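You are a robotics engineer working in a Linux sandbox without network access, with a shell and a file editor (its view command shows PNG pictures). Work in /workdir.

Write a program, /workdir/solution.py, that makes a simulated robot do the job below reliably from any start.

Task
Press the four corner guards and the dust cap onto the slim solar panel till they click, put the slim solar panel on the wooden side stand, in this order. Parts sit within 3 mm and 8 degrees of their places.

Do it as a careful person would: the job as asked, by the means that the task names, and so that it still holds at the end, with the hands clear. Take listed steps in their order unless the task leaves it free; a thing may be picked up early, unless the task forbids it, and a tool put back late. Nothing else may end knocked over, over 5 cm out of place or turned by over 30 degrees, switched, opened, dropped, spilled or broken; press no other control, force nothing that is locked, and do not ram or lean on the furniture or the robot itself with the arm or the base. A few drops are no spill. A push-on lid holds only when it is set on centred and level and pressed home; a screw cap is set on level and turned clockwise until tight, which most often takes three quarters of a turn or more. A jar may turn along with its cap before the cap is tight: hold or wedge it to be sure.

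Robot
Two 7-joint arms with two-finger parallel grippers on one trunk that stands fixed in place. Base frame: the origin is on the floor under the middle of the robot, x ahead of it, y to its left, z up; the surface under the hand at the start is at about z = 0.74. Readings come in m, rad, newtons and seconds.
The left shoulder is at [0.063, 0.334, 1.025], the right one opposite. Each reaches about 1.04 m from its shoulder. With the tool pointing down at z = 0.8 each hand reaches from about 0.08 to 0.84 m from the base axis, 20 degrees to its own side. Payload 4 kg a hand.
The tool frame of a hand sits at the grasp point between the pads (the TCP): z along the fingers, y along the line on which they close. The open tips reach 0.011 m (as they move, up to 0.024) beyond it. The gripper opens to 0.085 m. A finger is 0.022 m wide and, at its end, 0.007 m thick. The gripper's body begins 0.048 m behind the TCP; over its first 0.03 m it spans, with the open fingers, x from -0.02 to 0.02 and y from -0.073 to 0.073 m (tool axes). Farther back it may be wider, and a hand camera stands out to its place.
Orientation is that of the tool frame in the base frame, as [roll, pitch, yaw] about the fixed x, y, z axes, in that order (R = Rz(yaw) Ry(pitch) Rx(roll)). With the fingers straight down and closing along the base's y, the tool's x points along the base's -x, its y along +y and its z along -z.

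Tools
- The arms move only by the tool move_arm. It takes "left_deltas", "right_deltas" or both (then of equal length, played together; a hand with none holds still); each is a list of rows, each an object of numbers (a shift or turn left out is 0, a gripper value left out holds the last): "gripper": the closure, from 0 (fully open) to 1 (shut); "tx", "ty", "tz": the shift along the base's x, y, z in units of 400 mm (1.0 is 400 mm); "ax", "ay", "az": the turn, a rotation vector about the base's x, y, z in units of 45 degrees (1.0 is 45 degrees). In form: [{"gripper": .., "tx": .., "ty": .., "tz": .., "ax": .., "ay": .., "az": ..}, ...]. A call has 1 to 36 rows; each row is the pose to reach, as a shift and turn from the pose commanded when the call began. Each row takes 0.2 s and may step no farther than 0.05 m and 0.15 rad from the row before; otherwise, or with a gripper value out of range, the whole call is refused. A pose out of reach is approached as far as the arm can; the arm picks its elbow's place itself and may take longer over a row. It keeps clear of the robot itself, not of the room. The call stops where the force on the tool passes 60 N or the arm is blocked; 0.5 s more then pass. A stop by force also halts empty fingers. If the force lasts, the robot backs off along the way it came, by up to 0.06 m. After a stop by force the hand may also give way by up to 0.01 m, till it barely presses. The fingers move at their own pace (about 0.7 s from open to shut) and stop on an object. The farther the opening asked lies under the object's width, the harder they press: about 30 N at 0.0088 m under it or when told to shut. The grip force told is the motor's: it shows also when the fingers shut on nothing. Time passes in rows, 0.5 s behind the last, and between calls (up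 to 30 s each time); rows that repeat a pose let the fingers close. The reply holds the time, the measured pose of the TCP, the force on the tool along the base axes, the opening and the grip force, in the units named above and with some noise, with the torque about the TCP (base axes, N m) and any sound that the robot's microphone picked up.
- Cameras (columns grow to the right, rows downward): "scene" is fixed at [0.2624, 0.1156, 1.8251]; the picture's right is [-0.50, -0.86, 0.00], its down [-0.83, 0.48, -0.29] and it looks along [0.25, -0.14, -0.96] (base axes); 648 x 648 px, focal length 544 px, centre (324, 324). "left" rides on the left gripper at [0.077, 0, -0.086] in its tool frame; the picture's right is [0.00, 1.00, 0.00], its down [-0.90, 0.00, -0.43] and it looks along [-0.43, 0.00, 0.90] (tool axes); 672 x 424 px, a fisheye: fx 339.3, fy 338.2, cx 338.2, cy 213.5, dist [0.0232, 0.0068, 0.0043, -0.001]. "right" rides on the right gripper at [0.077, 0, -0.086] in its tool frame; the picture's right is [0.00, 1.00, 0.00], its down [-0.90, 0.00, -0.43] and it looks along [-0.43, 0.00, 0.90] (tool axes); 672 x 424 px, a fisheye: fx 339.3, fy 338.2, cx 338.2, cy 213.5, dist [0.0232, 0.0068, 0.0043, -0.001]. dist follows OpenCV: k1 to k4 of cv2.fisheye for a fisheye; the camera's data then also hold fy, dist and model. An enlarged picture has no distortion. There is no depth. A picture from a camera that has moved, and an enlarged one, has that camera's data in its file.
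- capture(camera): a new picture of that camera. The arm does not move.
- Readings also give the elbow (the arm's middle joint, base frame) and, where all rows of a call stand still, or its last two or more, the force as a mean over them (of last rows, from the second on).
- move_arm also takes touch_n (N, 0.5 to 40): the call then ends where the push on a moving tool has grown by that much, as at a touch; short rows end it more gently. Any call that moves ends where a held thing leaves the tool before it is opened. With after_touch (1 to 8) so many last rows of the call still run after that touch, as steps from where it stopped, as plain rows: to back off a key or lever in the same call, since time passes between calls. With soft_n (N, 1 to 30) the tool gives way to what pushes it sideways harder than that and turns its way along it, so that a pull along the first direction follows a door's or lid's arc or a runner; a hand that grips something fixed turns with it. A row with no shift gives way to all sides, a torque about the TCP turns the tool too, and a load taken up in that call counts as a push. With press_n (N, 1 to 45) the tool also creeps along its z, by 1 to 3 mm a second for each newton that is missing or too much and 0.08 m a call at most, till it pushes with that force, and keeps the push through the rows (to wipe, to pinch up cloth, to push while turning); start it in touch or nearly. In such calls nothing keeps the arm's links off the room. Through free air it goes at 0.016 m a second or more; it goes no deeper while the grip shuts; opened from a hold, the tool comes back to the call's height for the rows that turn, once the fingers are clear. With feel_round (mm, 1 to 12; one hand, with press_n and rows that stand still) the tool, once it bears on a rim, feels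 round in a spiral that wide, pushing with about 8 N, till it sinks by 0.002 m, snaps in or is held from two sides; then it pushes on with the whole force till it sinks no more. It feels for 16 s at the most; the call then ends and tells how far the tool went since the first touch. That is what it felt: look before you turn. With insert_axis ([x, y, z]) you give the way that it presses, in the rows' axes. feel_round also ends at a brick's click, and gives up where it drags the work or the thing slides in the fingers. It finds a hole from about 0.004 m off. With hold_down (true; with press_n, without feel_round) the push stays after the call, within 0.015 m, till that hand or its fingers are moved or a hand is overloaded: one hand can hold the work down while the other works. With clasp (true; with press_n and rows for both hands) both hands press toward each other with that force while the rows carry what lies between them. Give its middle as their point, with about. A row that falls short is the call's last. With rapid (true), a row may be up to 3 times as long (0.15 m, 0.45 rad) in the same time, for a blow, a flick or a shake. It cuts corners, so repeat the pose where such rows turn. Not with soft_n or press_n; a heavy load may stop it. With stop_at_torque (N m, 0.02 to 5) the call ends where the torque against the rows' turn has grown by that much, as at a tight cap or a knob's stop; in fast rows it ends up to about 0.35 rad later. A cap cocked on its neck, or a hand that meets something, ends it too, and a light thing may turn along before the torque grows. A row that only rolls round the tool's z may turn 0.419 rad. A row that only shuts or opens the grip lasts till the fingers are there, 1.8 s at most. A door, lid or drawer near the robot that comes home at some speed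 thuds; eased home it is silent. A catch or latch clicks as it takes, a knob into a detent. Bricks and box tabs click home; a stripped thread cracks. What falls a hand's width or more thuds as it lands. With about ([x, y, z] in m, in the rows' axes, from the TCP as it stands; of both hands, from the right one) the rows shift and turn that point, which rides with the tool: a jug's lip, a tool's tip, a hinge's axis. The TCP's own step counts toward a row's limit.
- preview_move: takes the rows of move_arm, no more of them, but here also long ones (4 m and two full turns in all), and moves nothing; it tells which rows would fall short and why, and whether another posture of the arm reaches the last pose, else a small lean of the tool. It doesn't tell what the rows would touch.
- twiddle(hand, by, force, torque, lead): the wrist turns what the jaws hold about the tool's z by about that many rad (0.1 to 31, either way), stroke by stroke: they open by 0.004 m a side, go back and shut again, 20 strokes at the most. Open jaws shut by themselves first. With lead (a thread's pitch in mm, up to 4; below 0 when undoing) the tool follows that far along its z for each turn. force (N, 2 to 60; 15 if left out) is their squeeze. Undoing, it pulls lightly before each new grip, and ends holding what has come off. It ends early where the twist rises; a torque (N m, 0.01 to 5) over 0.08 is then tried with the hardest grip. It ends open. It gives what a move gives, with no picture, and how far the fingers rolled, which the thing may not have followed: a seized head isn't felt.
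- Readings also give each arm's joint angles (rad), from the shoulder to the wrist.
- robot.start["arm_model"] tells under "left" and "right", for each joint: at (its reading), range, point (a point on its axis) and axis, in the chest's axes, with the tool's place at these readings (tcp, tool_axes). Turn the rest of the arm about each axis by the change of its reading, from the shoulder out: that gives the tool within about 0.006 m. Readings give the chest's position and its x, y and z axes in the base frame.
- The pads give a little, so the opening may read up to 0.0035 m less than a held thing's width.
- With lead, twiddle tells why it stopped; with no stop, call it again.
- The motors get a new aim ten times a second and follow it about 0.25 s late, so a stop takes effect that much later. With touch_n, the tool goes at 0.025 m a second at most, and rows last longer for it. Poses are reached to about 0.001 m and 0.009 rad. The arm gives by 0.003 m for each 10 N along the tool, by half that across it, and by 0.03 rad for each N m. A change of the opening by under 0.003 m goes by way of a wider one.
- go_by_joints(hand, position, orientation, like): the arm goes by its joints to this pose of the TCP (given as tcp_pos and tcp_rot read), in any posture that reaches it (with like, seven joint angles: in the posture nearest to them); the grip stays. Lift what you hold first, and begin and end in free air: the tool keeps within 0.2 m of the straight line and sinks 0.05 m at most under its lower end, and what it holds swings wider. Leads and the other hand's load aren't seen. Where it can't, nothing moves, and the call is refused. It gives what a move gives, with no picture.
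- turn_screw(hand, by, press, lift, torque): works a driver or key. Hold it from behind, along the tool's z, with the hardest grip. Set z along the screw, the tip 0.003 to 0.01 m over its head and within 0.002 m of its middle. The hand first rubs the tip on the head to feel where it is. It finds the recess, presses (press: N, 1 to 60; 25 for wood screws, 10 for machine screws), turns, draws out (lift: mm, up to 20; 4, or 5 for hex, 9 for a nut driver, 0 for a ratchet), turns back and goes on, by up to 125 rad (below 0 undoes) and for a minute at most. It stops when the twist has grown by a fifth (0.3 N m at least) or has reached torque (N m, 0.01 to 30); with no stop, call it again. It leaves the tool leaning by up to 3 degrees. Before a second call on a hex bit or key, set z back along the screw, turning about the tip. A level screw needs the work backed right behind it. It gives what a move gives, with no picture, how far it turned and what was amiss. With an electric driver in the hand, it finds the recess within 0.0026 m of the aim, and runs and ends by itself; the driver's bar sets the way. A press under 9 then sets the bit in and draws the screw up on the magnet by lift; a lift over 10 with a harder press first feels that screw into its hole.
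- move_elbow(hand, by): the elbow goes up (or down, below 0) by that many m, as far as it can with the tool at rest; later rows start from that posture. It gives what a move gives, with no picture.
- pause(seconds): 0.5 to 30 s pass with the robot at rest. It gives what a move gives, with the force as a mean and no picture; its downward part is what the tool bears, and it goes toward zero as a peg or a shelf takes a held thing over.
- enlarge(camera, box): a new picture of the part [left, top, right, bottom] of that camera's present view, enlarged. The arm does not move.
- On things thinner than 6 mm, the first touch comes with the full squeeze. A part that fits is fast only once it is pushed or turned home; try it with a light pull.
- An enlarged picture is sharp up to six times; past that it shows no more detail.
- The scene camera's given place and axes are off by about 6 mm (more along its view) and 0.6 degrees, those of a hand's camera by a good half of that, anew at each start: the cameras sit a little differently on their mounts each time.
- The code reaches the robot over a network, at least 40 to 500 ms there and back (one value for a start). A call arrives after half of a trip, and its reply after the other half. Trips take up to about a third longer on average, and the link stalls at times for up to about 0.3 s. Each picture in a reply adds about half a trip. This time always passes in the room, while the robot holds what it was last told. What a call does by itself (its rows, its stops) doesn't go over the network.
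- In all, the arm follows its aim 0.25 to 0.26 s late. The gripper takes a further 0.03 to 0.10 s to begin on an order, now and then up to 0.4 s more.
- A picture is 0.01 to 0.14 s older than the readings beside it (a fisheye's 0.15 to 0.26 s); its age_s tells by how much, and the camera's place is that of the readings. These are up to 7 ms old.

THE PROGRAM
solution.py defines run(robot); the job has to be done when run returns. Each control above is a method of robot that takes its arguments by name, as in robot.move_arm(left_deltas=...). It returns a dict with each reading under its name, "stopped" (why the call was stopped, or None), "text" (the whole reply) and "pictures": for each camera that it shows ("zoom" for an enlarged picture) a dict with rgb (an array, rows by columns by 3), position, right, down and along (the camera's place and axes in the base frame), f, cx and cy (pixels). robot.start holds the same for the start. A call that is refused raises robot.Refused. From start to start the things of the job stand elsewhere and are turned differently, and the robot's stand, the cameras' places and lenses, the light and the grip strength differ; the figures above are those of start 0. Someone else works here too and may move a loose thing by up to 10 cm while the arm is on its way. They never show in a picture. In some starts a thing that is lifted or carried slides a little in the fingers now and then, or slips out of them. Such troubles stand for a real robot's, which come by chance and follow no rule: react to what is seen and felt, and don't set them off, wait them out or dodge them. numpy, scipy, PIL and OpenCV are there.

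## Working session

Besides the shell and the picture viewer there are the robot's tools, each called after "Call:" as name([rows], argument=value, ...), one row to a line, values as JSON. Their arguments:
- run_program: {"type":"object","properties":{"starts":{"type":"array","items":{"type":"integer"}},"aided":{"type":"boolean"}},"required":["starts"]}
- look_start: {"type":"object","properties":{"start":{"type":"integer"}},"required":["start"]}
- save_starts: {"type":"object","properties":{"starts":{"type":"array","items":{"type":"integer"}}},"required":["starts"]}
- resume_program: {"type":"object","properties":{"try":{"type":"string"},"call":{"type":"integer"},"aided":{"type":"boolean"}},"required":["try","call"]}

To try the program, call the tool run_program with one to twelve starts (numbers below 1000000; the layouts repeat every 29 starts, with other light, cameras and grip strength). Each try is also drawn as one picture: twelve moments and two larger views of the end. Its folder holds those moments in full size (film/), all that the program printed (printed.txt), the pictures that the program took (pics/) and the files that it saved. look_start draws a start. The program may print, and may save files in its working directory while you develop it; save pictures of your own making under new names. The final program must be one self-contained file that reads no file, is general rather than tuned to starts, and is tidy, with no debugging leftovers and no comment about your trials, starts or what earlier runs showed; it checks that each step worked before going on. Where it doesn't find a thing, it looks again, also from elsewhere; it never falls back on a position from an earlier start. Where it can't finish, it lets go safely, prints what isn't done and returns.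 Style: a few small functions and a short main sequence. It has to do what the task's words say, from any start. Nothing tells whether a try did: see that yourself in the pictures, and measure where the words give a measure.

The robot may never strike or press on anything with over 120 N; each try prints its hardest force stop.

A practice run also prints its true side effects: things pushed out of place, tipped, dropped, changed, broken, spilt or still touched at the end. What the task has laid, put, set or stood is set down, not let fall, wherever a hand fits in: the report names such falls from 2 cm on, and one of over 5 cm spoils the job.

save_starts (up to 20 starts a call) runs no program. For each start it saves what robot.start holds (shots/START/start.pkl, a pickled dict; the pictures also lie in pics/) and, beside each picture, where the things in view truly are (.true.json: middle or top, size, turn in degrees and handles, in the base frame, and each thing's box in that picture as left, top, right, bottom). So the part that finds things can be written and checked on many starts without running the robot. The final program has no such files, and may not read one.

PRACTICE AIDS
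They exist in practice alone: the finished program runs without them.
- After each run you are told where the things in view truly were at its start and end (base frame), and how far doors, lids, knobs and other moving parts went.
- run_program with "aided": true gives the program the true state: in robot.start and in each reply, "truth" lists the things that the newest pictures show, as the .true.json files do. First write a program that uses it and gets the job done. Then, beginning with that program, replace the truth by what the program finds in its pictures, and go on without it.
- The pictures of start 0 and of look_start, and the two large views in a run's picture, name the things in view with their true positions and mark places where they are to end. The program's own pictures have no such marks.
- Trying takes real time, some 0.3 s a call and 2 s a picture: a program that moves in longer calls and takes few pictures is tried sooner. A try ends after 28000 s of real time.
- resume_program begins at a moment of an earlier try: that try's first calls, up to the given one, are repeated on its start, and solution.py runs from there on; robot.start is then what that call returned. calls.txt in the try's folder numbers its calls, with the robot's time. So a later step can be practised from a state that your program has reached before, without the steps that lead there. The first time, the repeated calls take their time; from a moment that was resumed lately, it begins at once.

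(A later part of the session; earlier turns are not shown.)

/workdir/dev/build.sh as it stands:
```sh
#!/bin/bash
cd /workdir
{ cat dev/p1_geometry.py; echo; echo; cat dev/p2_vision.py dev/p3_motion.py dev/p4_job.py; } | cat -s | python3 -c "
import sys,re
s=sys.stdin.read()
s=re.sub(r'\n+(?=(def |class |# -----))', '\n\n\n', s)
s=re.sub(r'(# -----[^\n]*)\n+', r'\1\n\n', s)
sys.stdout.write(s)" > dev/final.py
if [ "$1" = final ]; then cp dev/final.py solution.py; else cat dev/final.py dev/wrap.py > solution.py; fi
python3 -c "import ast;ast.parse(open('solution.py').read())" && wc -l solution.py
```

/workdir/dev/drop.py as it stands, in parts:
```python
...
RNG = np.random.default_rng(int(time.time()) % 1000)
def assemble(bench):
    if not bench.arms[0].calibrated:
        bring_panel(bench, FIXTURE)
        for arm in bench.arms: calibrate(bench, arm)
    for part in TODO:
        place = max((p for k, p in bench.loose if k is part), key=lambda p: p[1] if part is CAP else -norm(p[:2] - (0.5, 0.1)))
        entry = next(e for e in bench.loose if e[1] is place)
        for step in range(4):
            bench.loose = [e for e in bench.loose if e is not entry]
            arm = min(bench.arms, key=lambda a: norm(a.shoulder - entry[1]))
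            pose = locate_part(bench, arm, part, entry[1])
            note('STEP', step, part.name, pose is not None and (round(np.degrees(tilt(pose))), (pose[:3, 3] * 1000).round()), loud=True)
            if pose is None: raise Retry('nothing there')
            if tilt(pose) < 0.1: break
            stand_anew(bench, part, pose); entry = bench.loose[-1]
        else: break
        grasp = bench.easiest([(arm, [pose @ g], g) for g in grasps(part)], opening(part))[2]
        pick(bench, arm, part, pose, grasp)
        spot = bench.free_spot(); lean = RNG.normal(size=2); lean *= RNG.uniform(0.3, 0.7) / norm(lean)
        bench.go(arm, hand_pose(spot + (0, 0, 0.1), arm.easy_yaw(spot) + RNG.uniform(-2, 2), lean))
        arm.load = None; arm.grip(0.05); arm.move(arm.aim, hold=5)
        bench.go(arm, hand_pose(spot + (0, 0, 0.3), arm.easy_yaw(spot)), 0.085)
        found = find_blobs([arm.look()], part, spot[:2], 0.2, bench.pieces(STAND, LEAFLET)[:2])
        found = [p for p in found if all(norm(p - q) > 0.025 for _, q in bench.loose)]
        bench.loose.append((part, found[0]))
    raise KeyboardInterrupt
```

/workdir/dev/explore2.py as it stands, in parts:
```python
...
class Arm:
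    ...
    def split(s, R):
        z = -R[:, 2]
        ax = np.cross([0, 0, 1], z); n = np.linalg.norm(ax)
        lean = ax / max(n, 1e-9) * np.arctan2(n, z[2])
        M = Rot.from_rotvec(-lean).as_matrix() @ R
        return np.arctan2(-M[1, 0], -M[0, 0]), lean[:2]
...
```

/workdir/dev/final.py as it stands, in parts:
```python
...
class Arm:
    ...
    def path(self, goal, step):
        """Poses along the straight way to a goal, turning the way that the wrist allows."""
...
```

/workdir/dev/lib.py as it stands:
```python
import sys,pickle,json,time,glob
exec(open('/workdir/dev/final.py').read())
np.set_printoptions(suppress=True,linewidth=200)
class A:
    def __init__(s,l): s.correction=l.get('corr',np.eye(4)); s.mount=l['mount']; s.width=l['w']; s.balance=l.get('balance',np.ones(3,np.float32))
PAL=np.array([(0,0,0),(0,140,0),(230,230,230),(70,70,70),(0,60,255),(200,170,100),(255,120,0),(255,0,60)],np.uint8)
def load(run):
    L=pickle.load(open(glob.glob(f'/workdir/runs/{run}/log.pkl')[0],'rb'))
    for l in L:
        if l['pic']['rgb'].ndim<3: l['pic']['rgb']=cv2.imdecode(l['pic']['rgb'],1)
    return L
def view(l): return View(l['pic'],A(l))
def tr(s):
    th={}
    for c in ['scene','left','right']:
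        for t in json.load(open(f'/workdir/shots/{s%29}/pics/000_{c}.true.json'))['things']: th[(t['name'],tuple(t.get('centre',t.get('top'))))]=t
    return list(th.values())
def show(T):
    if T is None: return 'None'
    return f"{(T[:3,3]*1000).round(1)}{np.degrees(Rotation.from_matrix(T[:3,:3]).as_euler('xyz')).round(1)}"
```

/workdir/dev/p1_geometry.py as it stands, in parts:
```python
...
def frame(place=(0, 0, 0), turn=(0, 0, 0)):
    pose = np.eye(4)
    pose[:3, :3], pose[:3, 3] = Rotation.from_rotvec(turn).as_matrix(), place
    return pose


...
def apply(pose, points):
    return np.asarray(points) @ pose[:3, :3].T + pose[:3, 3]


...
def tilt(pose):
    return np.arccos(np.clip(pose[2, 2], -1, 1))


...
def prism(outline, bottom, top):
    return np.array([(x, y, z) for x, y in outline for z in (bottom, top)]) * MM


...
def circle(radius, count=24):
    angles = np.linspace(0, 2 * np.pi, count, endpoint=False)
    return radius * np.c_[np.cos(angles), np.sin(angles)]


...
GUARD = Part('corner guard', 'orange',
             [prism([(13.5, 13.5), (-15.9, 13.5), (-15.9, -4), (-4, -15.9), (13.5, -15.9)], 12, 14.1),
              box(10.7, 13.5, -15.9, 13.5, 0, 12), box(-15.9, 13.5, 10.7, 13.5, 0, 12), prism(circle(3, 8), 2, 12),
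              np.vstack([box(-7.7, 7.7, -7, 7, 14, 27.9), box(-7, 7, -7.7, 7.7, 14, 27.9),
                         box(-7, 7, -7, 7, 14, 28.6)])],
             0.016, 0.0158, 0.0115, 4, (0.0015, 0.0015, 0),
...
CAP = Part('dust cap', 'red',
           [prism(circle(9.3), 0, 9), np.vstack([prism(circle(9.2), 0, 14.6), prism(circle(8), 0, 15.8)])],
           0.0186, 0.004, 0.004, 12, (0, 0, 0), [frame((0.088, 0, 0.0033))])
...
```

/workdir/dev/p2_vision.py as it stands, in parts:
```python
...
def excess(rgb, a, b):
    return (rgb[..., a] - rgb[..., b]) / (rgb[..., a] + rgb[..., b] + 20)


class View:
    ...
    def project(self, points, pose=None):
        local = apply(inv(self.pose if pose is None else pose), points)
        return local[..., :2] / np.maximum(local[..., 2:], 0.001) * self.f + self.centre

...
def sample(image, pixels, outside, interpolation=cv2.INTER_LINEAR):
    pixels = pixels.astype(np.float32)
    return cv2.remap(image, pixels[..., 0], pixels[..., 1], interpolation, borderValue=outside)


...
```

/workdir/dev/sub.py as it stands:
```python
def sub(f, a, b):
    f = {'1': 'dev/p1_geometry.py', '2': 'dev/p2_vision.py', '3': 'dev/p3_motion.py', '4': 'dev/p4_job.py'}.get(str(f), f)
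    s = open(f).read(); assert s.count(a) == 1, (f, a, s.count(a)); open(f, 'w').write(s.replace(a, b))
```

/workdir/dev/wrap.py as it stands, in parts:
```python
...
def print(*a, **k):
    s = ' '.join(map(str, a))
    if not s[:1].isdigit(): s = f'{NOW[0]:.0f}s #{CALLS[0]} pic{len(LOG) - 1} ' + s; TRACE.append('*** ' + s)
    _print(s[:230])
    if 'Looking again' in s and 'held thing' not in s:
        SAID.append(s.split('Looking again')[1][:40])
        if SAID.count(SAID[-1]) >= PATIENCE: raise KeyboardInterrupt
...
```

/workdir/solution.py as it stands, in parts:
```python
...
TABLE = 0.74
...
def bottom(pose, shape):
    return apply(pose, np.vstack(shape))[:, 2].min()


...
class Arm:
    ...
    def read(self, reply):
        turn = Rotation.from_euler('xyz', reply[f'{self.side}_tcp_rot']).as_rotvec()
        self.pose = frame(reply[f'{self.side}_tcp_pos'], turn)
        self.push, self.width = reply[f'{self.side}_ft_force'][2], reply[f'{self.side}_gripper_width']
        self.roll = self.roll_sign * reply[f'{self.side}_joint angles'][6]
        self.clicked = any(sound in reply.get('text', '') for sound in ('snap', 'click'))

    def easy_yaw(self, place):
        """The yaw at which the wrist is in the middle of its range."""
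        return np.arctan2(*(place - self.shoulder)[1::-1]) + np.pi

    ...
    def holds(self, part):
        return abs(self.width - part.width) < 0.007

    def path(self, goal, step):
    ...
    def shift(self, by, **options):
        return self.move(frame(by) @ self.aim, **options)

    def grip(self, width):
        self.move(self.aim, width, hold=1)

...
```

View /workdir/v/a.png

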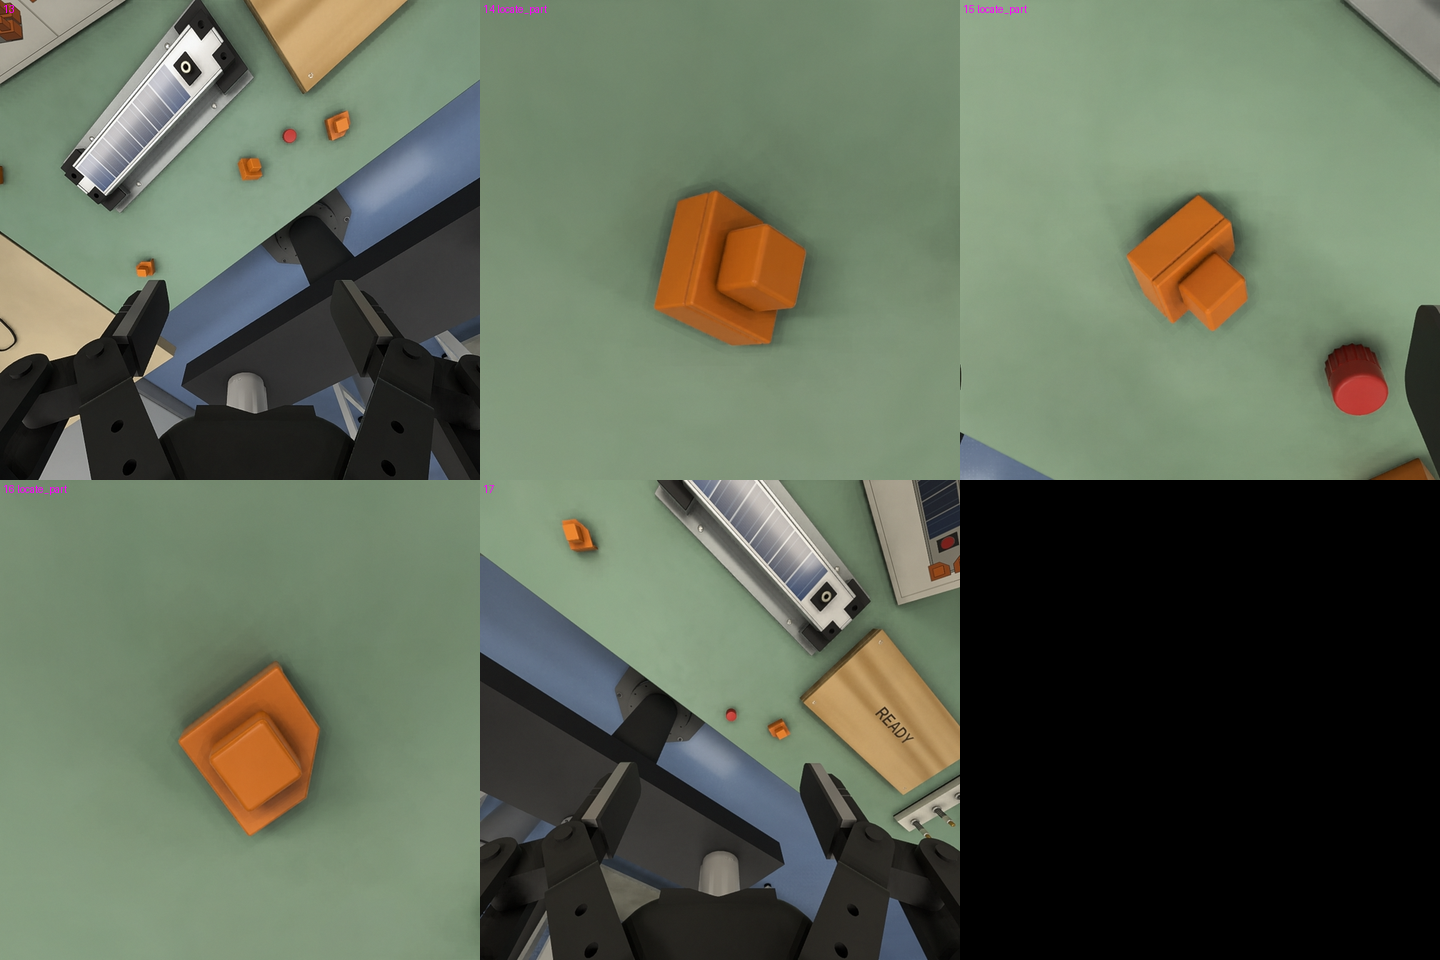

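```bash
cd /workdir && python - <<'EOF'
exec(open('dev/sub.py').read())
sub(3, "        return abs(self.width - part.width) < 0.007\n", "        return -0.005 < self.width - part.width < 0.009\n")
sub('dev/drop.py', "        arm.load = None; arm.grip(0.05)", "        arm.shift((0, 0, TABLE + 0.028 - bottom(arm.aim @ inv(arm.load[1]), part.shape)))\n        arm.load = None; arm.grip(0.05)")
sub('dev/drop.py', "RNG.uniform(0.3, 0.7) / norm(lean)", "RNG.uniform(0.5, 0.8) / norm(lean)")
sub('dev/drop.py', "arm.easy_yaw(spot) + RNG.uniform(-2, 2), lean))", "arm.easy_yaw(spot) + RNG.uniform(-1, 1), lean))")
sub('dev/drop.py', "lean = RNG.normal(size=2);", "lean = np.array([-1, 1]) * (spot - arm.shoulder)[1::-1] * -1 + 0.15 * RNG.normal(size=2);")
EOF
dev/build.sh && cat dev/drop.py >> solution.py && echo "TODO = [CAP]*4 + [GUARD]*4" >> solution.py
```

```text
1066 solution.py
```

Call:
run_program(starts=[47,38,35])

```text
start 47: the program ran to its end; ended at 715 s after 320 calls; force stops 0; side effects: none; picture: runs/019_start47/film.png
truly, at the start (base frame, m): corner guard middle [0.531, 0.261, 0.754], turned -92.0 degrees; corner guard middle [0.532, 0.119, 0.754], turned -151.0 degrees; corner guard middle [0.776, 0.209, 0.754], turned 29.0 degrees; corner guard middle [0.563, -0.171, 0.754], turned 164.0 degrees; dust cap middle [0.467, -0.003, 0.748], turned 10.0 degrees; slim solar panel middle [0.652, -0.011, 0.757], turned -170.0 degrees; wooden side stand top [0.618, -0.397, 0.764], turned -90.0 degrees
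truly, at the end (base frame, m): corner guard middle [0.531, 0.261, 0.754], turned -92.0 degrees; corner guard middle [0.473, 0.097, 0.751], turned -140.0 degrees; corner guard middle [0.776, 0.209, 0.754], turned 29.0 degrees; corner guard middle [0.564, -0.171, 0.754], turned 164.0 degrees; dust cap middle [0.54, -0.167, 0.749], turned 54.0 degrees; slim solar panel middle [0.66, -0.05, 0.777], turned -89.0 degrees; wooden side stand top [0.618, -0.397, 0.764], turned -90.0 degrees; spring plunger middle [0.518, -0.647, 0.773], turned -90.0 degrees; spring plunger middle [0.568, -0.647, 0.773], turned -90.0 degrees; spring plunger middle [0.618, -0.647, 0.773], turned -90.0 degrees; plunger holder middle [0.618, -0.647, 0.748], turned -90.0 degrees; spring plunger middle [0.668, -0.647, 0.773], turned -90.0 degrees
119s #45 STEP 0 dust cap (0, array([467.,  -3., 740.]))
144s #59 STEP 0 dust cap (0, array([522.,  -5., 740.]))
176s #76 STEP 0 dust cap (97, array([498., -97., 749.]))
189s #81 pic19 Looking again: the fingers missed the dust cap.
238s #97 STEP 0 dust cap (95, array([451., -24., 749.]))
277s #113 STEP 1 dust cap (0, array([468.,  56., 740.]))
312s #133 STEP 0 dust cap (96, array([509.,  49., 750.]))
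350s #151 STEP 1 dust cap (0, array([470.,  55., 740.]))
379s #168 STEP 0 dust cap (0, array([489.,  46., 740.]))
412s #185 STEP 0 dust cap (0, array([463.,  44., 740.]))
444s #201 STEP 0 corner guard (0, array([531., 117., 740.]))
480s #220 STEP 0 corner guard False
480s #220 pic39 Looking again: nothing there.
534s #234 STEP 0 dust cap (0, array([480.,  -6., 740.]))
570s #254 STEP 0 dust cap (97, array([518., -23., 750.]))
618s #271 STEP 1 dust cap (0, array([460., -70., 740.]))
649s #288 STEP 0 dust cap (0, array([431., -81., 740.]))
684s #304 STEP 0 dust cap (0, array([483.,   7., 740.]))
Traceback (most recent call last):
  File "solution.py", line 1061, in run
    try: _run(Proxy(robot))
         ~~~~^^^^^^^^^^^^^^
  File "solution.py", line 977, in run
    assemble(bench)
    ~~~~~~~~^^^^^^^
  File "solution.py", line 1096, in assemble
    bench.loose.append((part, found[0]))
                              ~~~~~^^^
IndexError: list index out of range

start 38: the program ran to its end; ended at 434 s after 240 calls; force stops 0; side effects: none; picture: runs/019_start38/film.png
truly, at the start (base frame, m): corner guard middle [0.746, 0.261, 0.754], turned -95.0 degrees; corner guard middle [0.414, 0.119, 0.754], turned 12.0 degrees; corner guard middle [0.732, 0.329, 0.754], turned 170.0 degrees; corner guard middle [0.735, 0.213, 0.754], turned -101.0 degrees; dust cap middle [0.459, 0.177, 0.748], turned -54.0 degrees; slim solar panel middle [0.608, 0.048, 0.777], turned -90.0 degrees; wooden side stand top [0.568, -0.297, 0.764], turned -90.0 degrees
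truly, at the end (base frame, m): corner guard middle [0.746, 0.261, 0.754], turned -95.0 degrees; corner guard middle [0.499, -0.012, 0.754], turned 63.0 degrees; corner guard middle [0.732, 0.329, 0.754], turned 170.0 degrees; corner guard middle [0.735, 0.213, 0.754], turned -101.0 degrees; dust cap middle [0.402, 0.029, 0.749], turned -150.0 degrees; slim solar panel middle [0.608, 0.048, 0.777], turned -90.0 degrees; wooden side stand top [0.568, -0.297, 0.764], turned -90.0 degrees; leaflet middle [0.816, -0.082, 0.873], turned -84.0 degrees
75s #32 STEP 0 dust cap (0, array([458., 178., 740.]))
109s #53 STEP 0 dust cap (83, array([535., -24., 747.]))
137s #69 STEP 1 dust cap (0, array([448.,   1., 740.]))
168s #86 STEP 0 dust cap (94, array([541.,  50., 748.]))
201s #102 STEP 1 dust cap (0, array([446.,  -1., 740.]))
231s #117 STEP 0 dust cap (0, array([461.,  32., 740.]))
255s #134 STEP 0 corner guard (0, array([414., 121., 740.]))
289s #155 STEP 0 corner guard (120, array([501., -79., 761.]))
330s #171 STEP 1 corner guard (0, array([472., -11., 740.]))
357s #189 STEP 0 corner guard (113, array([499., -89., 758.]))
387s #206 STEP 1 corner guard (0, array([471., -11., 740.]))
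413s #224 STEP 0 corner guard (0, array([477.,  -2., 740.]))
aborted

start 35: the program ran to its end; ended at 869 s after 408 calls; force stops 0; side effects: none; picture: runs/019_start35/film.png
truly, at the start (base frame, m): corner guard middle [0.458, 0.329, 0.754], turned 10.0 degrees; corner guard middle [0.52, 0.153, 0.754], turned -20.0 degrees; corner guard middle [0.646, 0.365, 0.754], turned 147.0 degrees; corner guard middle [0.515, 0.376, 0.754], turned -90.0 degrees; dust cap middle [0.434, 0.014, 0.748], turned 15.0 degrees; slim solar panel middle [0.658, 0.148, 0.777], turned -90.0 degrees; wooden side stand top [0.618, -0.197, 0.764], turned -90.0 degrees
truly, at the end (base frame, m): corner guard middle [0.458, 0.329, 0.754], turned 10.0 degrees; corner guard middle [0.497, -0.064, 0.754], turned -84.0 degrees; corner guard middle [0.646, 0.365, 0.754], turned 147.0 degrees; corner guard middle [0.515, 0.376, 0.754], turned -90.0 degrees; dust cap middle [0.43, 0.057, 0.748], turned 37.0 degrees; slim solar panel middle [0.658, 0.148, 0.777], turned -90.0 degrees; wooden side stand top [0.618, -0.197, 0.764], turned -90.0 degrees; spring plunger middle [0.518, -0.447, 0.773], turned -90.0 degrees; spring plunger middle [0.568, -0.447, 0.773], turned -90.0 degrees; spring plunger middle [0.618, -0.447, 0.773], turned -90.0 degrees; union nut middle [0.503, -0.596, 0.747], turned 90.0 degrees; leaflet middle [0.869, 0.097, 0.873], turned -83.0 degrees; plunger holder middle [0.618, -0.447, 0.748], turned -90.0 degrees; spring plunger middle [0.668, -0.447, 0.773], turned -90.0 degrees; union nut middle [0.511, -0.663, 0.747], turned 90.0 degrees; spring plunger middle [0.718, -0.447, 0.773], turned -90.0 degrees
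77s #31 STEP 0 dust cap (0, array([433.,  14., 740.]))
108s #48 STEP 0 dust cap (0, array([478., -55., 740.]))
137s #63 STEP 0 dust cap (0, array([492.,  27., 740.]))
174s #84 STEP 0 dust cap (97, array([509., -18., 750.]))
219s #103 STEP 1 dust cap (0, array([495., -19., 740.]))
250s #120 STEP 0 corner guard (0, array([521., 154., 740.]))
283s #137 STEP 0 corner guard (113, array([487., -70., 758.]))
300s #143 pic25 Looking again: the fingers met something on their way to the corner guard.
346s #157 STEP 0 dust cap (0, array([558., -10., 740.]))
385s #178 STEP 0 dust cap (94, array([478.,  36., 750.]))
425s #195 STEP 1 dust cap (0, array([456.,  10., 740.]))
459s #213 STEP 0 dust cap (95, array([477.,  -8., 750.]))
496s #229 STEP 1 dust cap (0, array([459.,  10., 740.]))
528s #249 STEP 0 dust cap (96, array([474.,  14., 750.]))
575s #269 STEP 1 dust cap (0, array([459.,   8., 740.]))
611s #288 STEP 0 corner guard (113, array([485., -67., 758.]))
626s #293 pic45 Looking again: the fingers met something on their way to the corner guard.
672s #307 STEP 0 dust cap (0, array([479., -14., 740.]))
707s #324 STEP 0 dust cap (0, array([511.,  87., 740.]))
734s #340 STEP 0 dust cap (0, array([509.,  25., 740.]))
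768s #360 STEP 0 dust cap (97, array([439.,  87., 750.]))
815s #380 STEP 1 dust cap (0, array([459.,  61., 740.]))
851s #401 STEP 0 corner guard (113, array([484., -66., 758.]))
869s #408 pic61 Looking again: the fingers met something on their way to the corner guard.
aborted
```

```bash
cd /workdir && for s in 47 38 35; do echo == $s; grep -E 'find_upright|find_tumbled|\*\*\*|picked' runs/019_start$s/trace.txt | cut -c1-170 | grep -v 'tilt 0 low' | grep -v 'grasp \[ *-\?0\. ' ; done; python - <<'EOF'
import re
for s in (47,38,35):
    L=open(f'/workdir/runs/019_start{s}/trace.txt').read().split('\n'); last=None; o=[]
    for l in L:
        m=re.search(r'look (\d+)',l)
        if m: last=int(m[1])
        m=re.search(r'STEP (\d) (\w+) \w+ (\S+)',l)
        if m: o.append(f'{last}:{m[1]}{m[2][0]}{m[3]}')
    print(s,' '.join(o))
EOF
```

```text
== 47
176s #76 find_tumbled dust cap [498.1 -97.2 749.2][ 114.7  -74.1 -177.8] 0.145 tilt 97 low 738.4
*** 189s #81 pic19 Looking again: the fingers missed the dust cap.
238s #97 find_tumbled dust cap [450.7 -24.4 749.1][-168.3  -85.   100.9] 0.14 tilt 95 low 738.7
252s #103 picked right dust cap [450.7 -24.4 749.1][-168.3  -85.   100.9] grasp [20.2 -0.4 20.3][-180.   -57.3  179. ]
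312s #133 find_tumbled dust cap [509.3  49.  750.2][ 95.9 -19.4  -3.4] 0.114 tilt 96 low 739.6
328s #140 picked left dust cap [509.3  49.  750.2][ 95.9 -19.4  -3.4] grasp [ 6.7 19.  20.3][-180.   -57.3 -109.4]
480s #220 find_tumbled corner guard [480.3  85.9 761.5][-176.6   57.4  -54.8] 0.948 tilt 123 low 739.8
*** 480s #220 pic39 Looking again: nothing there.
570s #254 find_tumbled dust cap [517.6 -23.3 749.9][-97.9  34.2 149. ] 0.118 tilt 97 low 739.2
593s #261 picked left dust cap [517.6 -23.3 749.9][-97.9  34.2 149. ] grasp [-11.4 -16.6  20.3][180.  -57.3  55.5]
== 38
109s #53 find_tumbled dust cap [535.2 -24.2 747. ][ 82.3  17.5 179.5] 0.197 tilt 83 low 737.8
122s #62 picked right dust cap [535.2 -24.2 747. ][ 82.3  17.5 179.5] grasp [-5.4 16.8 12. ][-180.   -80.2  -72.3]
168s #86 find_tumbled dust cap [541.1  50.  747.9][110.7  77.5  10. ] 0.232 tilt 94 low 737.7
179s #92 picked left dust cap [541.1  50.  747.9][110.7  77.5  10. ] grasp [-17.6   3.7   7.3][ -0.  -88.3 168.3]
289s #155 find_tumbled corner guard [501.2 -78.8 760.8][120.3   0.3 -64.1] 0.103 tilt 120 low 739.9
308s #162 picked left corner guard [501.2 -78.8 760.8][120.3   0.3 -64.1] grasp [-0.2 25.7 31.2][180.  -80.2 -89.6]
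357s #189 find_tumbled corner guard [498.7 -89.4 757.7][179.8  66.8 -83.9] 0.157 tilt 113 low 739.6
370s #195 picked right corner guard [498.7 -89.4 757.7][179.8  66.8 -83.9] grasp [-24.4   0.   35.2][180.  -68.8  -0.1]
== 35
174s #84 find_tumbled dust cap [508.6 -18.4 749.9][ 99.8 -47.4 -30. ] 0.128 tilt 97 low 739.1
193s #91 picked left dust cap [508.6 -18.4 749.9][ 99.8 -47.4 -30. ] grasp [15.  13.6 20.3][-180.   -57.3 -137.8]
283s #137 find_tumbled corner guard [487.  -70.5 757.5][-113.4    0.6  -91.8] 0.17 tilt 113 low 739.3
*** 300s #143 pic25 Looking again: the fingers met something on their way to the corner guard.
385s #178 find_tumbled dust cap [477.6  36.4 749.5][ 96.1 -47.3 115.4] 0.145 tilt 94 low 739.3
402s #185 picked right dust cap [477.6  36.4 749.5][ 96.1 -47.3 115.4] grasp [14.5 13.3 12. ][ 180.   -80.2 -137.5]
459s #213 find_tumbled dust cap [477.1  -7.5 749.9][110.3  75.4  87.8] 0.169 tilt 95 low 739.5
476s #219 picked left dust cap [477.1  -7.5 749.9][110.3  75.4  87.8] grasp [-17.5   4.3   7.3][  0.  -88.3 166.3]
528s #249 find_tumbled dust cap [474.2  13.7 750.1][ 100.1  -52.  -135.9] 0.124 tilt 96 low 739.5
550s #258 picked right dust cap [474.2  13.7 750.1][ 100.1  -52.  -135.9] grasp [16.  12.3 20.3][-180.   -57.3 -142.4]
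611s #288 find_tumbled corner guard [485.4 -67.4 758.3][-113.2   -0.5  -88.5] 0.136 tilt 113 low 740.2
*** 626s #293 pic45 Looking again: the fingers met something on their way to the corner guard.
768s #360 find_tumbled dust cap [438.9  87.4 750.1][  97.5   28.9 -111.9] 0.153 tilt 97 low 739.3
790s #370 picked right dust cap [438.9  87.4 750.1][  97.5   28.9 -111.9] grasp [-9.8 17.7 20.3][180.  -57.3 -60.9]
851s #401 find_tumbled corner guard [484.5 -66.3 758.1][-113.2   -0.2  -85.9] 0.15 tilt 113 low 740.0
*** 869s #408 pic61 Looking again: the fingers met something on their way to the corner guard.
47 14:0d(0, 16:0d(0, 19:0d(97, 25:0d(95, 26:1d(0, 29:0d(96, 30:1d(0, 32:0d(0, 34:0d(0, 36:0c(0, 39:0cFalse 44:0d(0, 47:0d(97, 48:1d(0, 50:0d(0, 52:0d(0,
38 12:0d(0, 15:0d(83, 16:1d(0, 19:0d(94, 20:1d(0, 22:0d(0, 24:0c(0, 27:0c(120, 28:1c(0, 31:0c(113, 32:1c(0, 34:0c(0,
35 12:0d(0, 14:0d(0, 16:0d(0, 19:0d(97, 20:1d(0, 22:0c(0, 25:0c(113, 30:0d(0, 33:0d(94, 34:1d(0, 37:0d(95, 38:1d(0, 41:0d(96, 42:1d(0, 45:0c(113, 50:0d(0, 52:0d(0, 54:0d(0, 57:0d(97, 58:1d(0, 61:0c(113,
```

```bash
cd /workdir && cat > dev/mont.py <<'EOF'
exec(open('/workdir/dev/lib.py').read())
from PIL import Image, ImageDraw
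cols,size,crop=int(sys.argv[1]),int(sys.argv[2]),float(sys.argv[3]); ims=[]; C={}
for a in sys.argv[4:]:
    run,idx=a.split(':'); L=C.setdefault(run,load(run))
    for i in idx.split(','):
        rgb=L[int(i)]['pic']['rgb']; h,w=rgb.shape[:2]; r=int(min(h,w)*crop/2); cx,cy=w//2,h//2
        if crop<1:
            f=rgb.astype(float); m=(excess(f,0,1)>.12)
            n,lab,st,ce=cv2.connectedComponentsWithStats(m.astype(np.uint8))
            c=[k for k in range(1,n) if st[k,4]>300]
            if c: k=min(c,key=lambda k:norm(ce[k]-(cx,cy))); cx,cy=np.clip(ce[k],r,(w-r,h-r)).astype(int)
        im=Image.fromarray(rgb[cy-r:cy+r,cx-r:cx+r]).resize((size,size),Image.LANCZOS)
        ImageDraw.Draw(im).text((3,3),f'{run[-2:]}:{i}',fill=(255,255,255)); ims.append(im)
m=Image.new('RGB',(size*cols,size*((len(ims)+cols-1)//cols)))
for k,i in enumerate(ims): m.paste(i,(size*(k%cols),size*(k//cols)))
m.save('/workdir/v/a.png')
EOF
python dev/mont.py 9 190 0.3 019_start47:14,16,18,19,24,25,26,28,29,30,32,34,44,46,47,48,50,52 019_start38:12,14,15,16,18,19,20,22 019_start35:12,14,16,18,19,20,30,32,33,34,36,37,38,40,41,42,50,52,54,56,57,58
```

```text
(no output)
```

View /workdir/v/a.png

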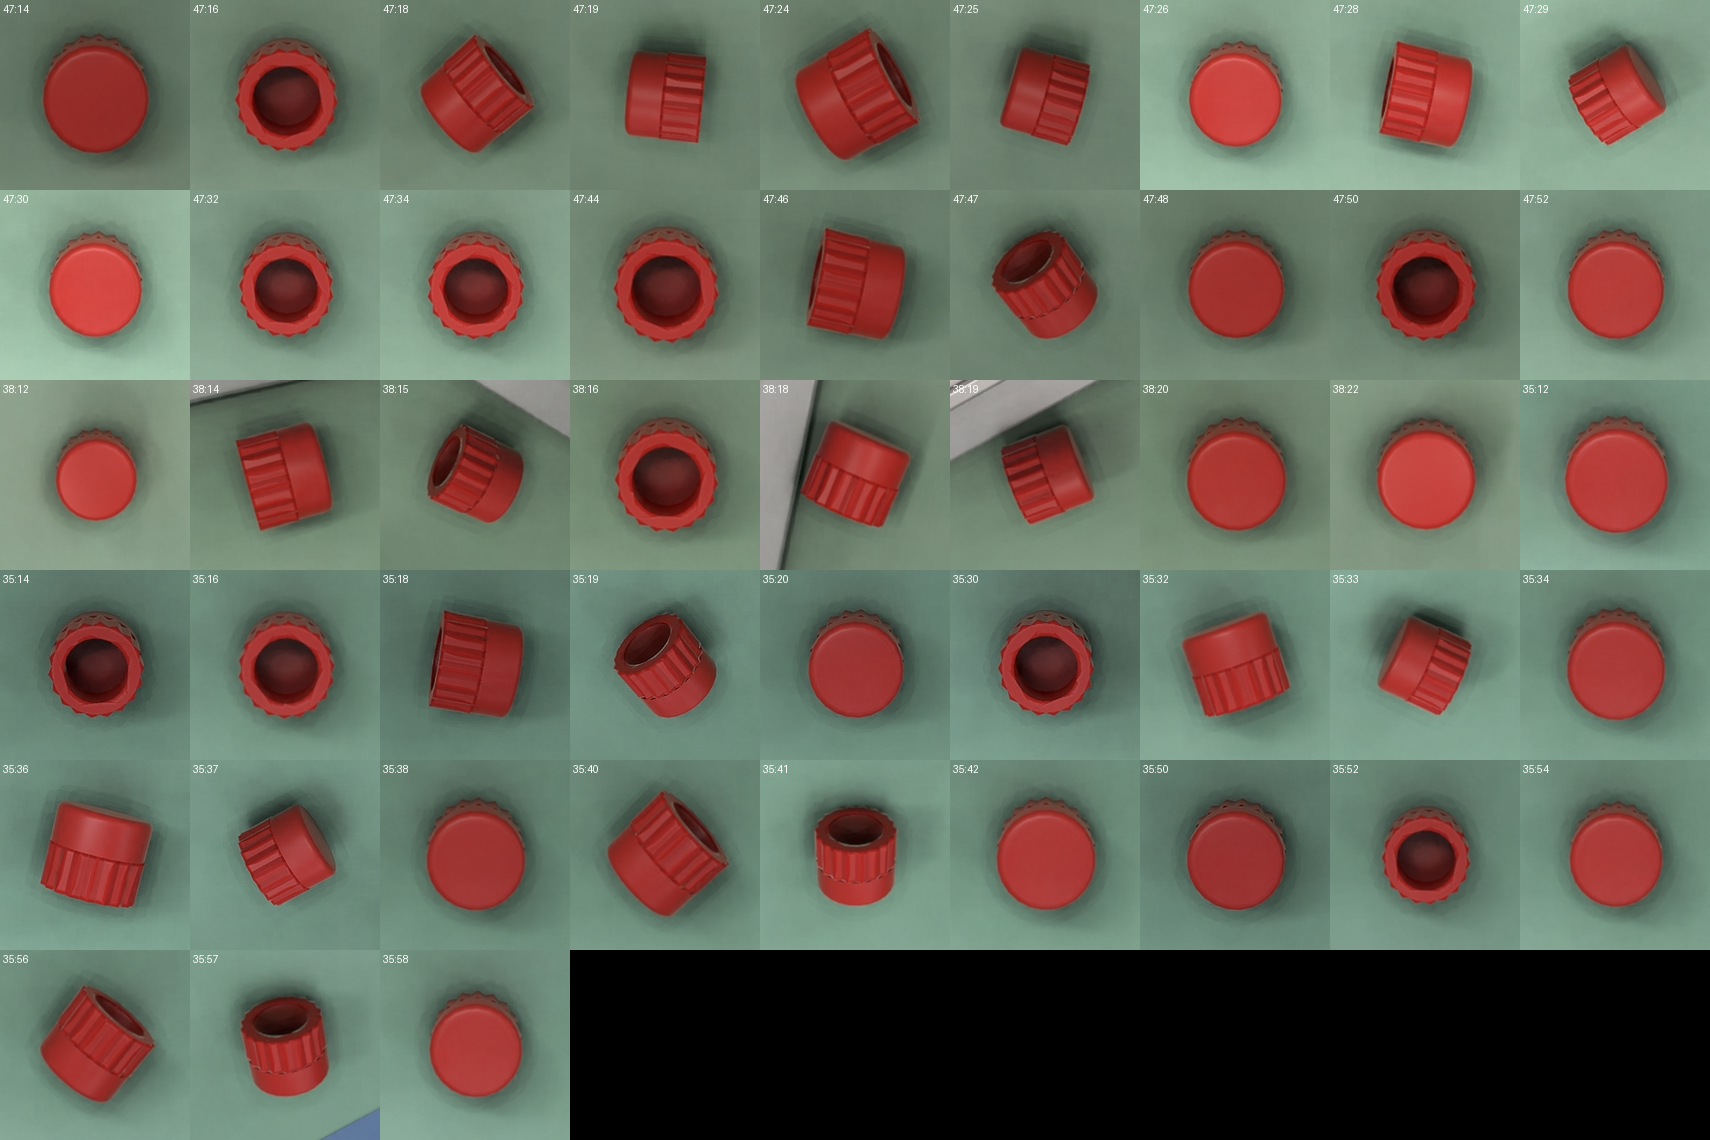

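```bash
cd /workdir && grep -E ' #(13[7-9]|14[0-3]|29[0-3]|40[5-8]) ' runs/019_start35/trace.txt | cut -c1-210; echo; grep -E ' #(7[6-9]|8[01]) ' runs/019_start47/trace.txt | cut -c1-210; echo;  grep -E ' #(19[0-6]) ' runs/019_start38/trace.txt | cut -c1-210; python dev/mont.py 5 340 0.55 019_start35:24,25,44,45 019_start47:38,39 019_start38:26,27,30,31
```

```text
283s #137   look 25 f 913
283s #137 find_tumbled corner guard [487.  -70.5 757.5][-113.4    0.6  -91.8] 0.17 tilt 113 low 739.3
283s #137 STEP 0 corner guard (113, array([487., -70., 758.]))
290s #138    mv r 14 [ 417.5 -451.  1078.4] [-179.7    0.   -25.3] F [-0.8, 0.0, -0.6] w 0.0851 0.1 q [-0.2, 0.2, 0.1, 1.6, -0.0, 1.4, -0.1]  
294s #139    mv l 17 [519.  -73.5 833.7] [-179.9   10.3   -1.5] F [-0.4, -1.1, -0.2] w 0.0281 0.1 q [0.8, 1.0, 0.3, 0.9, -0.3, 1.4, -0.5]  
296s #140    mv l 3 [519.6 -71.9 788.5] [-179.9   10.4   -1.4] F [-0.1, -0.1, 0.8] w 0.0281 0.0 q   
297s #141    mv l 1 [518.2 -71.9 788. ] [-179.9   10.3   -1.5] F [-0.1, -0.9, 0.1] w 0.0281 0.0 q   
298s #142    mv l 1 [518.3 -71.8 788.1] [-179.9   10.3   -1.5] F [0.0, -0.9, 0.2] w 0.0281 0.1 q   
300s #143    mv l 5 [516.8 -70.  777.2] [-179.9   10.4   -1.4] F [0.9, -0.7, -0.7] w 0.0281 0.0 q  stopped in row 5 (left hand): the force on the tool changed by as much as was asked; the commanded pose now lie
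*** 300s #143 pic25 Looking again: the fingers met something on their way to the corner guard.
622s #290    mv l 17 [512.7 -66.1 835.9] [180.   10.1   1.1] F [-0.3, -0.1, 0.1] w 0.028 0.1 q [0.6, 1.0, -0.3, 1.0, 0.1, 1.3, -0.8]  
624s #291    mv l 3 [515.1 -66.4 789.6] [180.   10.1   1.1] F [0.8, -0.2, 0.0] w 0.028 0.0 q   
625s #292    mv l 1 [516.9 -66.5 788.7] [180.   10.1   1.1] F [0.0, 0.2, -0.3] w 0.028 0.1 q   
626s #293    mv l 5 [515.2 -65.9 777.9] [180.   10.1   1.1] F [-0.1, -0.6, 0.2] w 0.028 0.0 q  stopped in row 5 (left hand): the force on the tool changed by as much as was asked; the commanded pose now lies on
*** 626s #293 pic45 Looking again: the fingers met something on their way to the corner guard.
865s #405    mv l 1 [516.5 -64.2 789.9] [-179.9   10.     4.1] F [0.2, 0.2, -0.2] w 0.0279 0.0 q   
866s #406    mv l 1 [516.5 -64.3 790. ] [-179.9    9.9    4.1] F [0.1, -0.2, -0.3] w 0.0279 0.1 q   
867s #407    mv l 1 [515.7 -64.1 788.8] [-179.9    9.9    4.1] F [0.2, -0.8, 0.6] w 0.0279 0.0 q   
869s #408    mv l 5 [514.2 -64.5 777. ] [-179.9   10.     4.1] F [-0.3, 0.0, 0.3] w 0.0279 0.1 q  stopped in row 5 (left hand): the force on the tool changed by as much as was asked; the commanded pose now lies
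*** 869s #408 pic61 Looking again: the fingers met something on their way to the corner guard.

176s #76   look 19 f 926
176s #76 find_tumbled dust cap [498.1 -97.2 749.2][ 114.7  -74.1 -177.8] 0.145 tilt 97 low 738.4
176s #76 STEP 0 dust cap (97, array([498., -97., 749.]))
182s #77    mv r 18 [482.2 -64.8 835.2] [179.7  39.  115.7] F [0.4, 0.0, -0.4] w 0.0301 0.0 q [0.7, 0.9, -0.3, 1.4, 0.9, 1.4, 0.6]  
184s #78    mv r 3 [483.4 -65.9 784. ] [179.7  39.  115.7] F [-0.4, 0.4, -0.1] w 0.0304 0.0 q   
185s #79    mv r 1 [481.7 -64.6 784.2] [179.7  39.  115.7] F [-0.1, -0.5, -0.1] w 0.0302 0.0 q   
187s #80    mv r 5 [487.9 -76.8 767.6] [179.9  39.4 115.9] F [-0.1, -0.1, -0.2] w 0.0302 0.1 q   
189s #81    mv r 2 [487.9 -76.9 767.5] [179.9  39.4 115.9] F [0.0, -0.4, -0.7] w 0.0 33.3 q   
*** 189s #81 pic19 Looking again: the fingers missed the dust cap.

364s #190    mv r 16 [491.2 -32.1 834.3] [179.2  44.3  95.7] F [0.3, 0.2, 0.6] w 0.0275 0.1 q [0.8, 1.1, -0.1, 1.0, 0.6, 1.7, 0.6]  
365s #191    mv r 3 [491.4 -31.5 782.5] [179.1  44.3  95.6] F [0.2, 0.0, 0.6] w 0.0275 0.0 q   
366s #192    mv r 1 [492.7 -32.4 782.1] [179.8  44.2  96.1] F [0.0, 0.3, 0.0] w 0.0275 0.1 q   
367s #193    mv r 5 [494.1 -48.1 766.3] [179.9  44.3  96.1] F [-0.2, 0.5, 0.0] w 0.0275 0.1 q   
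368s #194    mv r 2 [494.1 -48.  766.4] [179.9  44.3  96.1] F [0.6, -0.1, 0.2] w 0.0159 28.3 q   
370s #195    mv r 5 [494.  -47.7 837.3] [179.9  44.2  96.2] F [-0.2, 1.0, -0.2] w 0.0159 27.6 q   
370s #195 picked right corner guard [498.7 -89.4 757.7][179.8  66.8 -83.9] grasp [-24.4   0.   35.2][180.  -68.8  -0.1]
376s #196    mv r 24 [459.6  -1.3 851.9] [-179.9  -57.4  -30.5] F [1.7, 0.5, 0.4] w 0.0159 27.9 q [1.6, 1.0, 0.6, 1.7, 0.7, 0.8, -2.2]  
```

View /workdir/v/a.png

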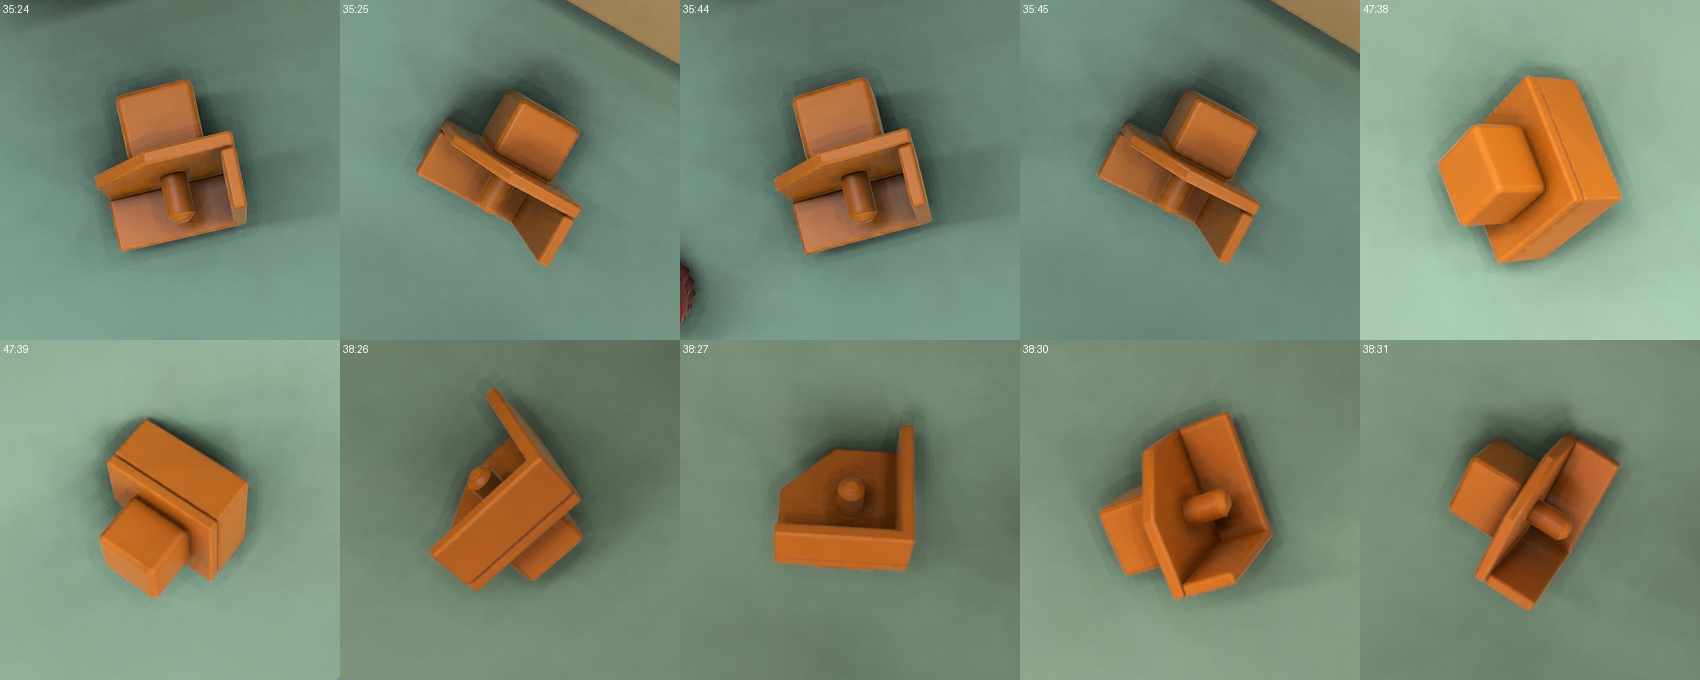

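```bash
cd /workdir && cat > dev/collect.py <<'EOF'
exec(open('/workdir/dev/lib.py').read())
import re,os
out=[]
for run in sorted(os.path.basename(r) for p in sys.argv[1:] for r in glob.glob('/workdir/runs/'+p)):
    L=load(run); last=None; T=open(f'/workdir/runs/{run}/trace.txt').read().split('\n')
    for k,l in enumerate(T):
        m=re.search(r'look (\d+)',l)
        if m: last=int(m[1])
        m=re.search(r'find_(tumbled|upright) (corner guard|dust cap) \[(.*?)\]\[(.*?)\] (\S+)',l)
        if m and (m[1]=='tumbled' or float(m[5])<0.3):
            idx=[last-1,last] if m[1]=='tumbled' else [last]
            out.append(dict(run=run,idx=idx,L=[L[i] for i in idx],part=m[2],place=np.array(m[3].split(),float)/1000,err=float(m[5]),eul=np.array(m[4].split(),float)))
pickle.dump(out,open('/tmp/parts.pkl','wb')); print(len(out))
EOF
python dev/collect.py '017*' '018*' '019*'
python - <<'EOF'
exec(open('dev/sub.py').read())
sub(1, "           [prism(circle(9.3), 0, 9), np.vstack([prism(circle(9.2), 0, 14.6), prism(circle(8), 0, 15.8)])],", "           [np.vstack([prism(circle(9.3), 0, 9), prism(circle(9.2), 0, 14.6), prism(circle(8), 0, 15.8)])],")
EOF
dev/build.sh; cat > dev/t20.py <<'EOF'
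exec(open('/workdir/dev/lib.py').read())
D=pickle.load(open('/tmp/parts.pkl','rb'))
def rough(view,pose):
    point=apply(pose,(0,0,0.0125)); point[2]=apply(pose,CAP.shape[0])[:,2].max()-0.001
    across=np.cross(pose[:3,2],point-view.pose[:3,3])
    line=view.project(point+np.outer(np.linspace(-0.007,0.007,40),across/norm(across)))
    red=sample(cv2.GaussianBlur(view.rgb[...,0],(0,0),1),line[None],0)[0]
    return np.abs(np.diff(red)).sum()/red.mean()
for d in D:
    if d['part']!='dust cap': continue
    v=view(d['L'][0]); pose=np.eye(4); pose[:3,:3]=Rotation.from_euler('xyz',d['eul'],degrees=True).as_matrix(); pose[:3,3]=d['place']
    flip=pose@frame((0,0,0.0158),(np.pi,0,0))
    print(d['run'][-2:],d['idx'],round(np.degrees(tilt(pose))),'%.2f'%rough(v,pose),'%.2f'%rough(v,flip) if tilt(pose)>.1 else '',end=' | ')
print()
h=ConvexHull(np.vstack(GUARD.shape)); F={}
for e,s in zip(h.equations,h.simplices):
    p=h.points[s]; k=tuple(np.round(e[:3],2)); F[k]=F.get(k,0)+norm(np.cross(p[1]-p[0],p[2]-p[0]))/2*1e6
for k,a in sorted(F.items(),key=lambda x:-x[1]): print(np.array(k),round(a),round(np.degrees(np.arccos(-k[2]))),end=' | ')
EOF
python dev/t20.py
```

```text
54
1066 solution.py
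35 [12] 0 0.08  | 35 [14] 0 3.85  | 35 [16] 0 3.27  | 35 [18, 19] 97 0.61 1.38 | 35 [20] 0 0.08  | 35 [30] 0 3.61  | 35 [32, 33] 94 0.36 1.13 | 35 [34] 0 0.08  | 35 [36, 37] 95 0.50 1.34 | 35 [38] 0 0.06  | 35 [40, 41] 96 0.38 1.37 | 35 [42] 0 0.07  | 35 [50] 0 0.09  | 35 [52] 0 3.27  | 35 [54] 0 0.07  | 35 [56, 57] 97 0.44 1.15 | 35 [58] 0 0.07  | 38 [12] 0 0.08  | 38 [14, 15] 83 1.53 0.53 | 38 [16] 0 3.19  | 38 [18, 19] 94 0.52 1.64 | 38 [20] 0 0.07  | 38 [22] 0 0.06  | 47 [14] 0 0.08  | 47 [16] 0 3.05  | 47 [18, 19] 97 0.49 1.24 | 47 [24, 25] 95 0.46 1.47 | 47 [26] 0 0.05  | 47 [28, 29] 96 0.55 1.37 | 47 [30] 0 0.05  | 47 [32] 0 2.93  | 47 [34] 0 2.88  | 47 [44] 0 3.08  | 47 [46, 47] 97 0.57 1.30 | 47 [48] 0 0.07  | 47 [50] 0 3.35  | 47 [52] 0 0.08  | 
[ 0. -0. -1.] 511 0 | [-0.53 -0.53 -0.65] 432 49 | [ 1.  0. -0.] 415 90 | [ 0.  1. -0.] 415 90 | [0.92 0.   0.39] 325 113 | [0.   0.92 0.39] 325 113 | [-0.86 -0.    0.51] 253 121 | [-0.   -0.86  0.51] 253 121 | [-0.  0.  1.] 196 180 | [-1. -0.  0.] 159 90 | [-0. -1.  0.] 159 90 | [-0.68 -0.68  0.26] 127 105 | [-0.71 -0.71 -0.  ] 35 90 | [0.71 0.   0.71] 14 135 | [-0.71  0.    0.71] 14 135 | [-0.   -0.71  0.71] 14 135 | [-0.    0.71  0.71] 14 135 | [0.6  0.6  0.53] 8 122 | [ 0.6  -0.54  0.6 ] 5 127 | [-0.54  0.6   0.6 ] 5 127 | [-0.6   0.52  0.6 ] 4 127 | [ 0.52 -0.6   0.6 ] 4 127 | [0.58 0.58 0.58] 0 125 | [-0.58 -0.58  0.58] 0 125 | 
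```

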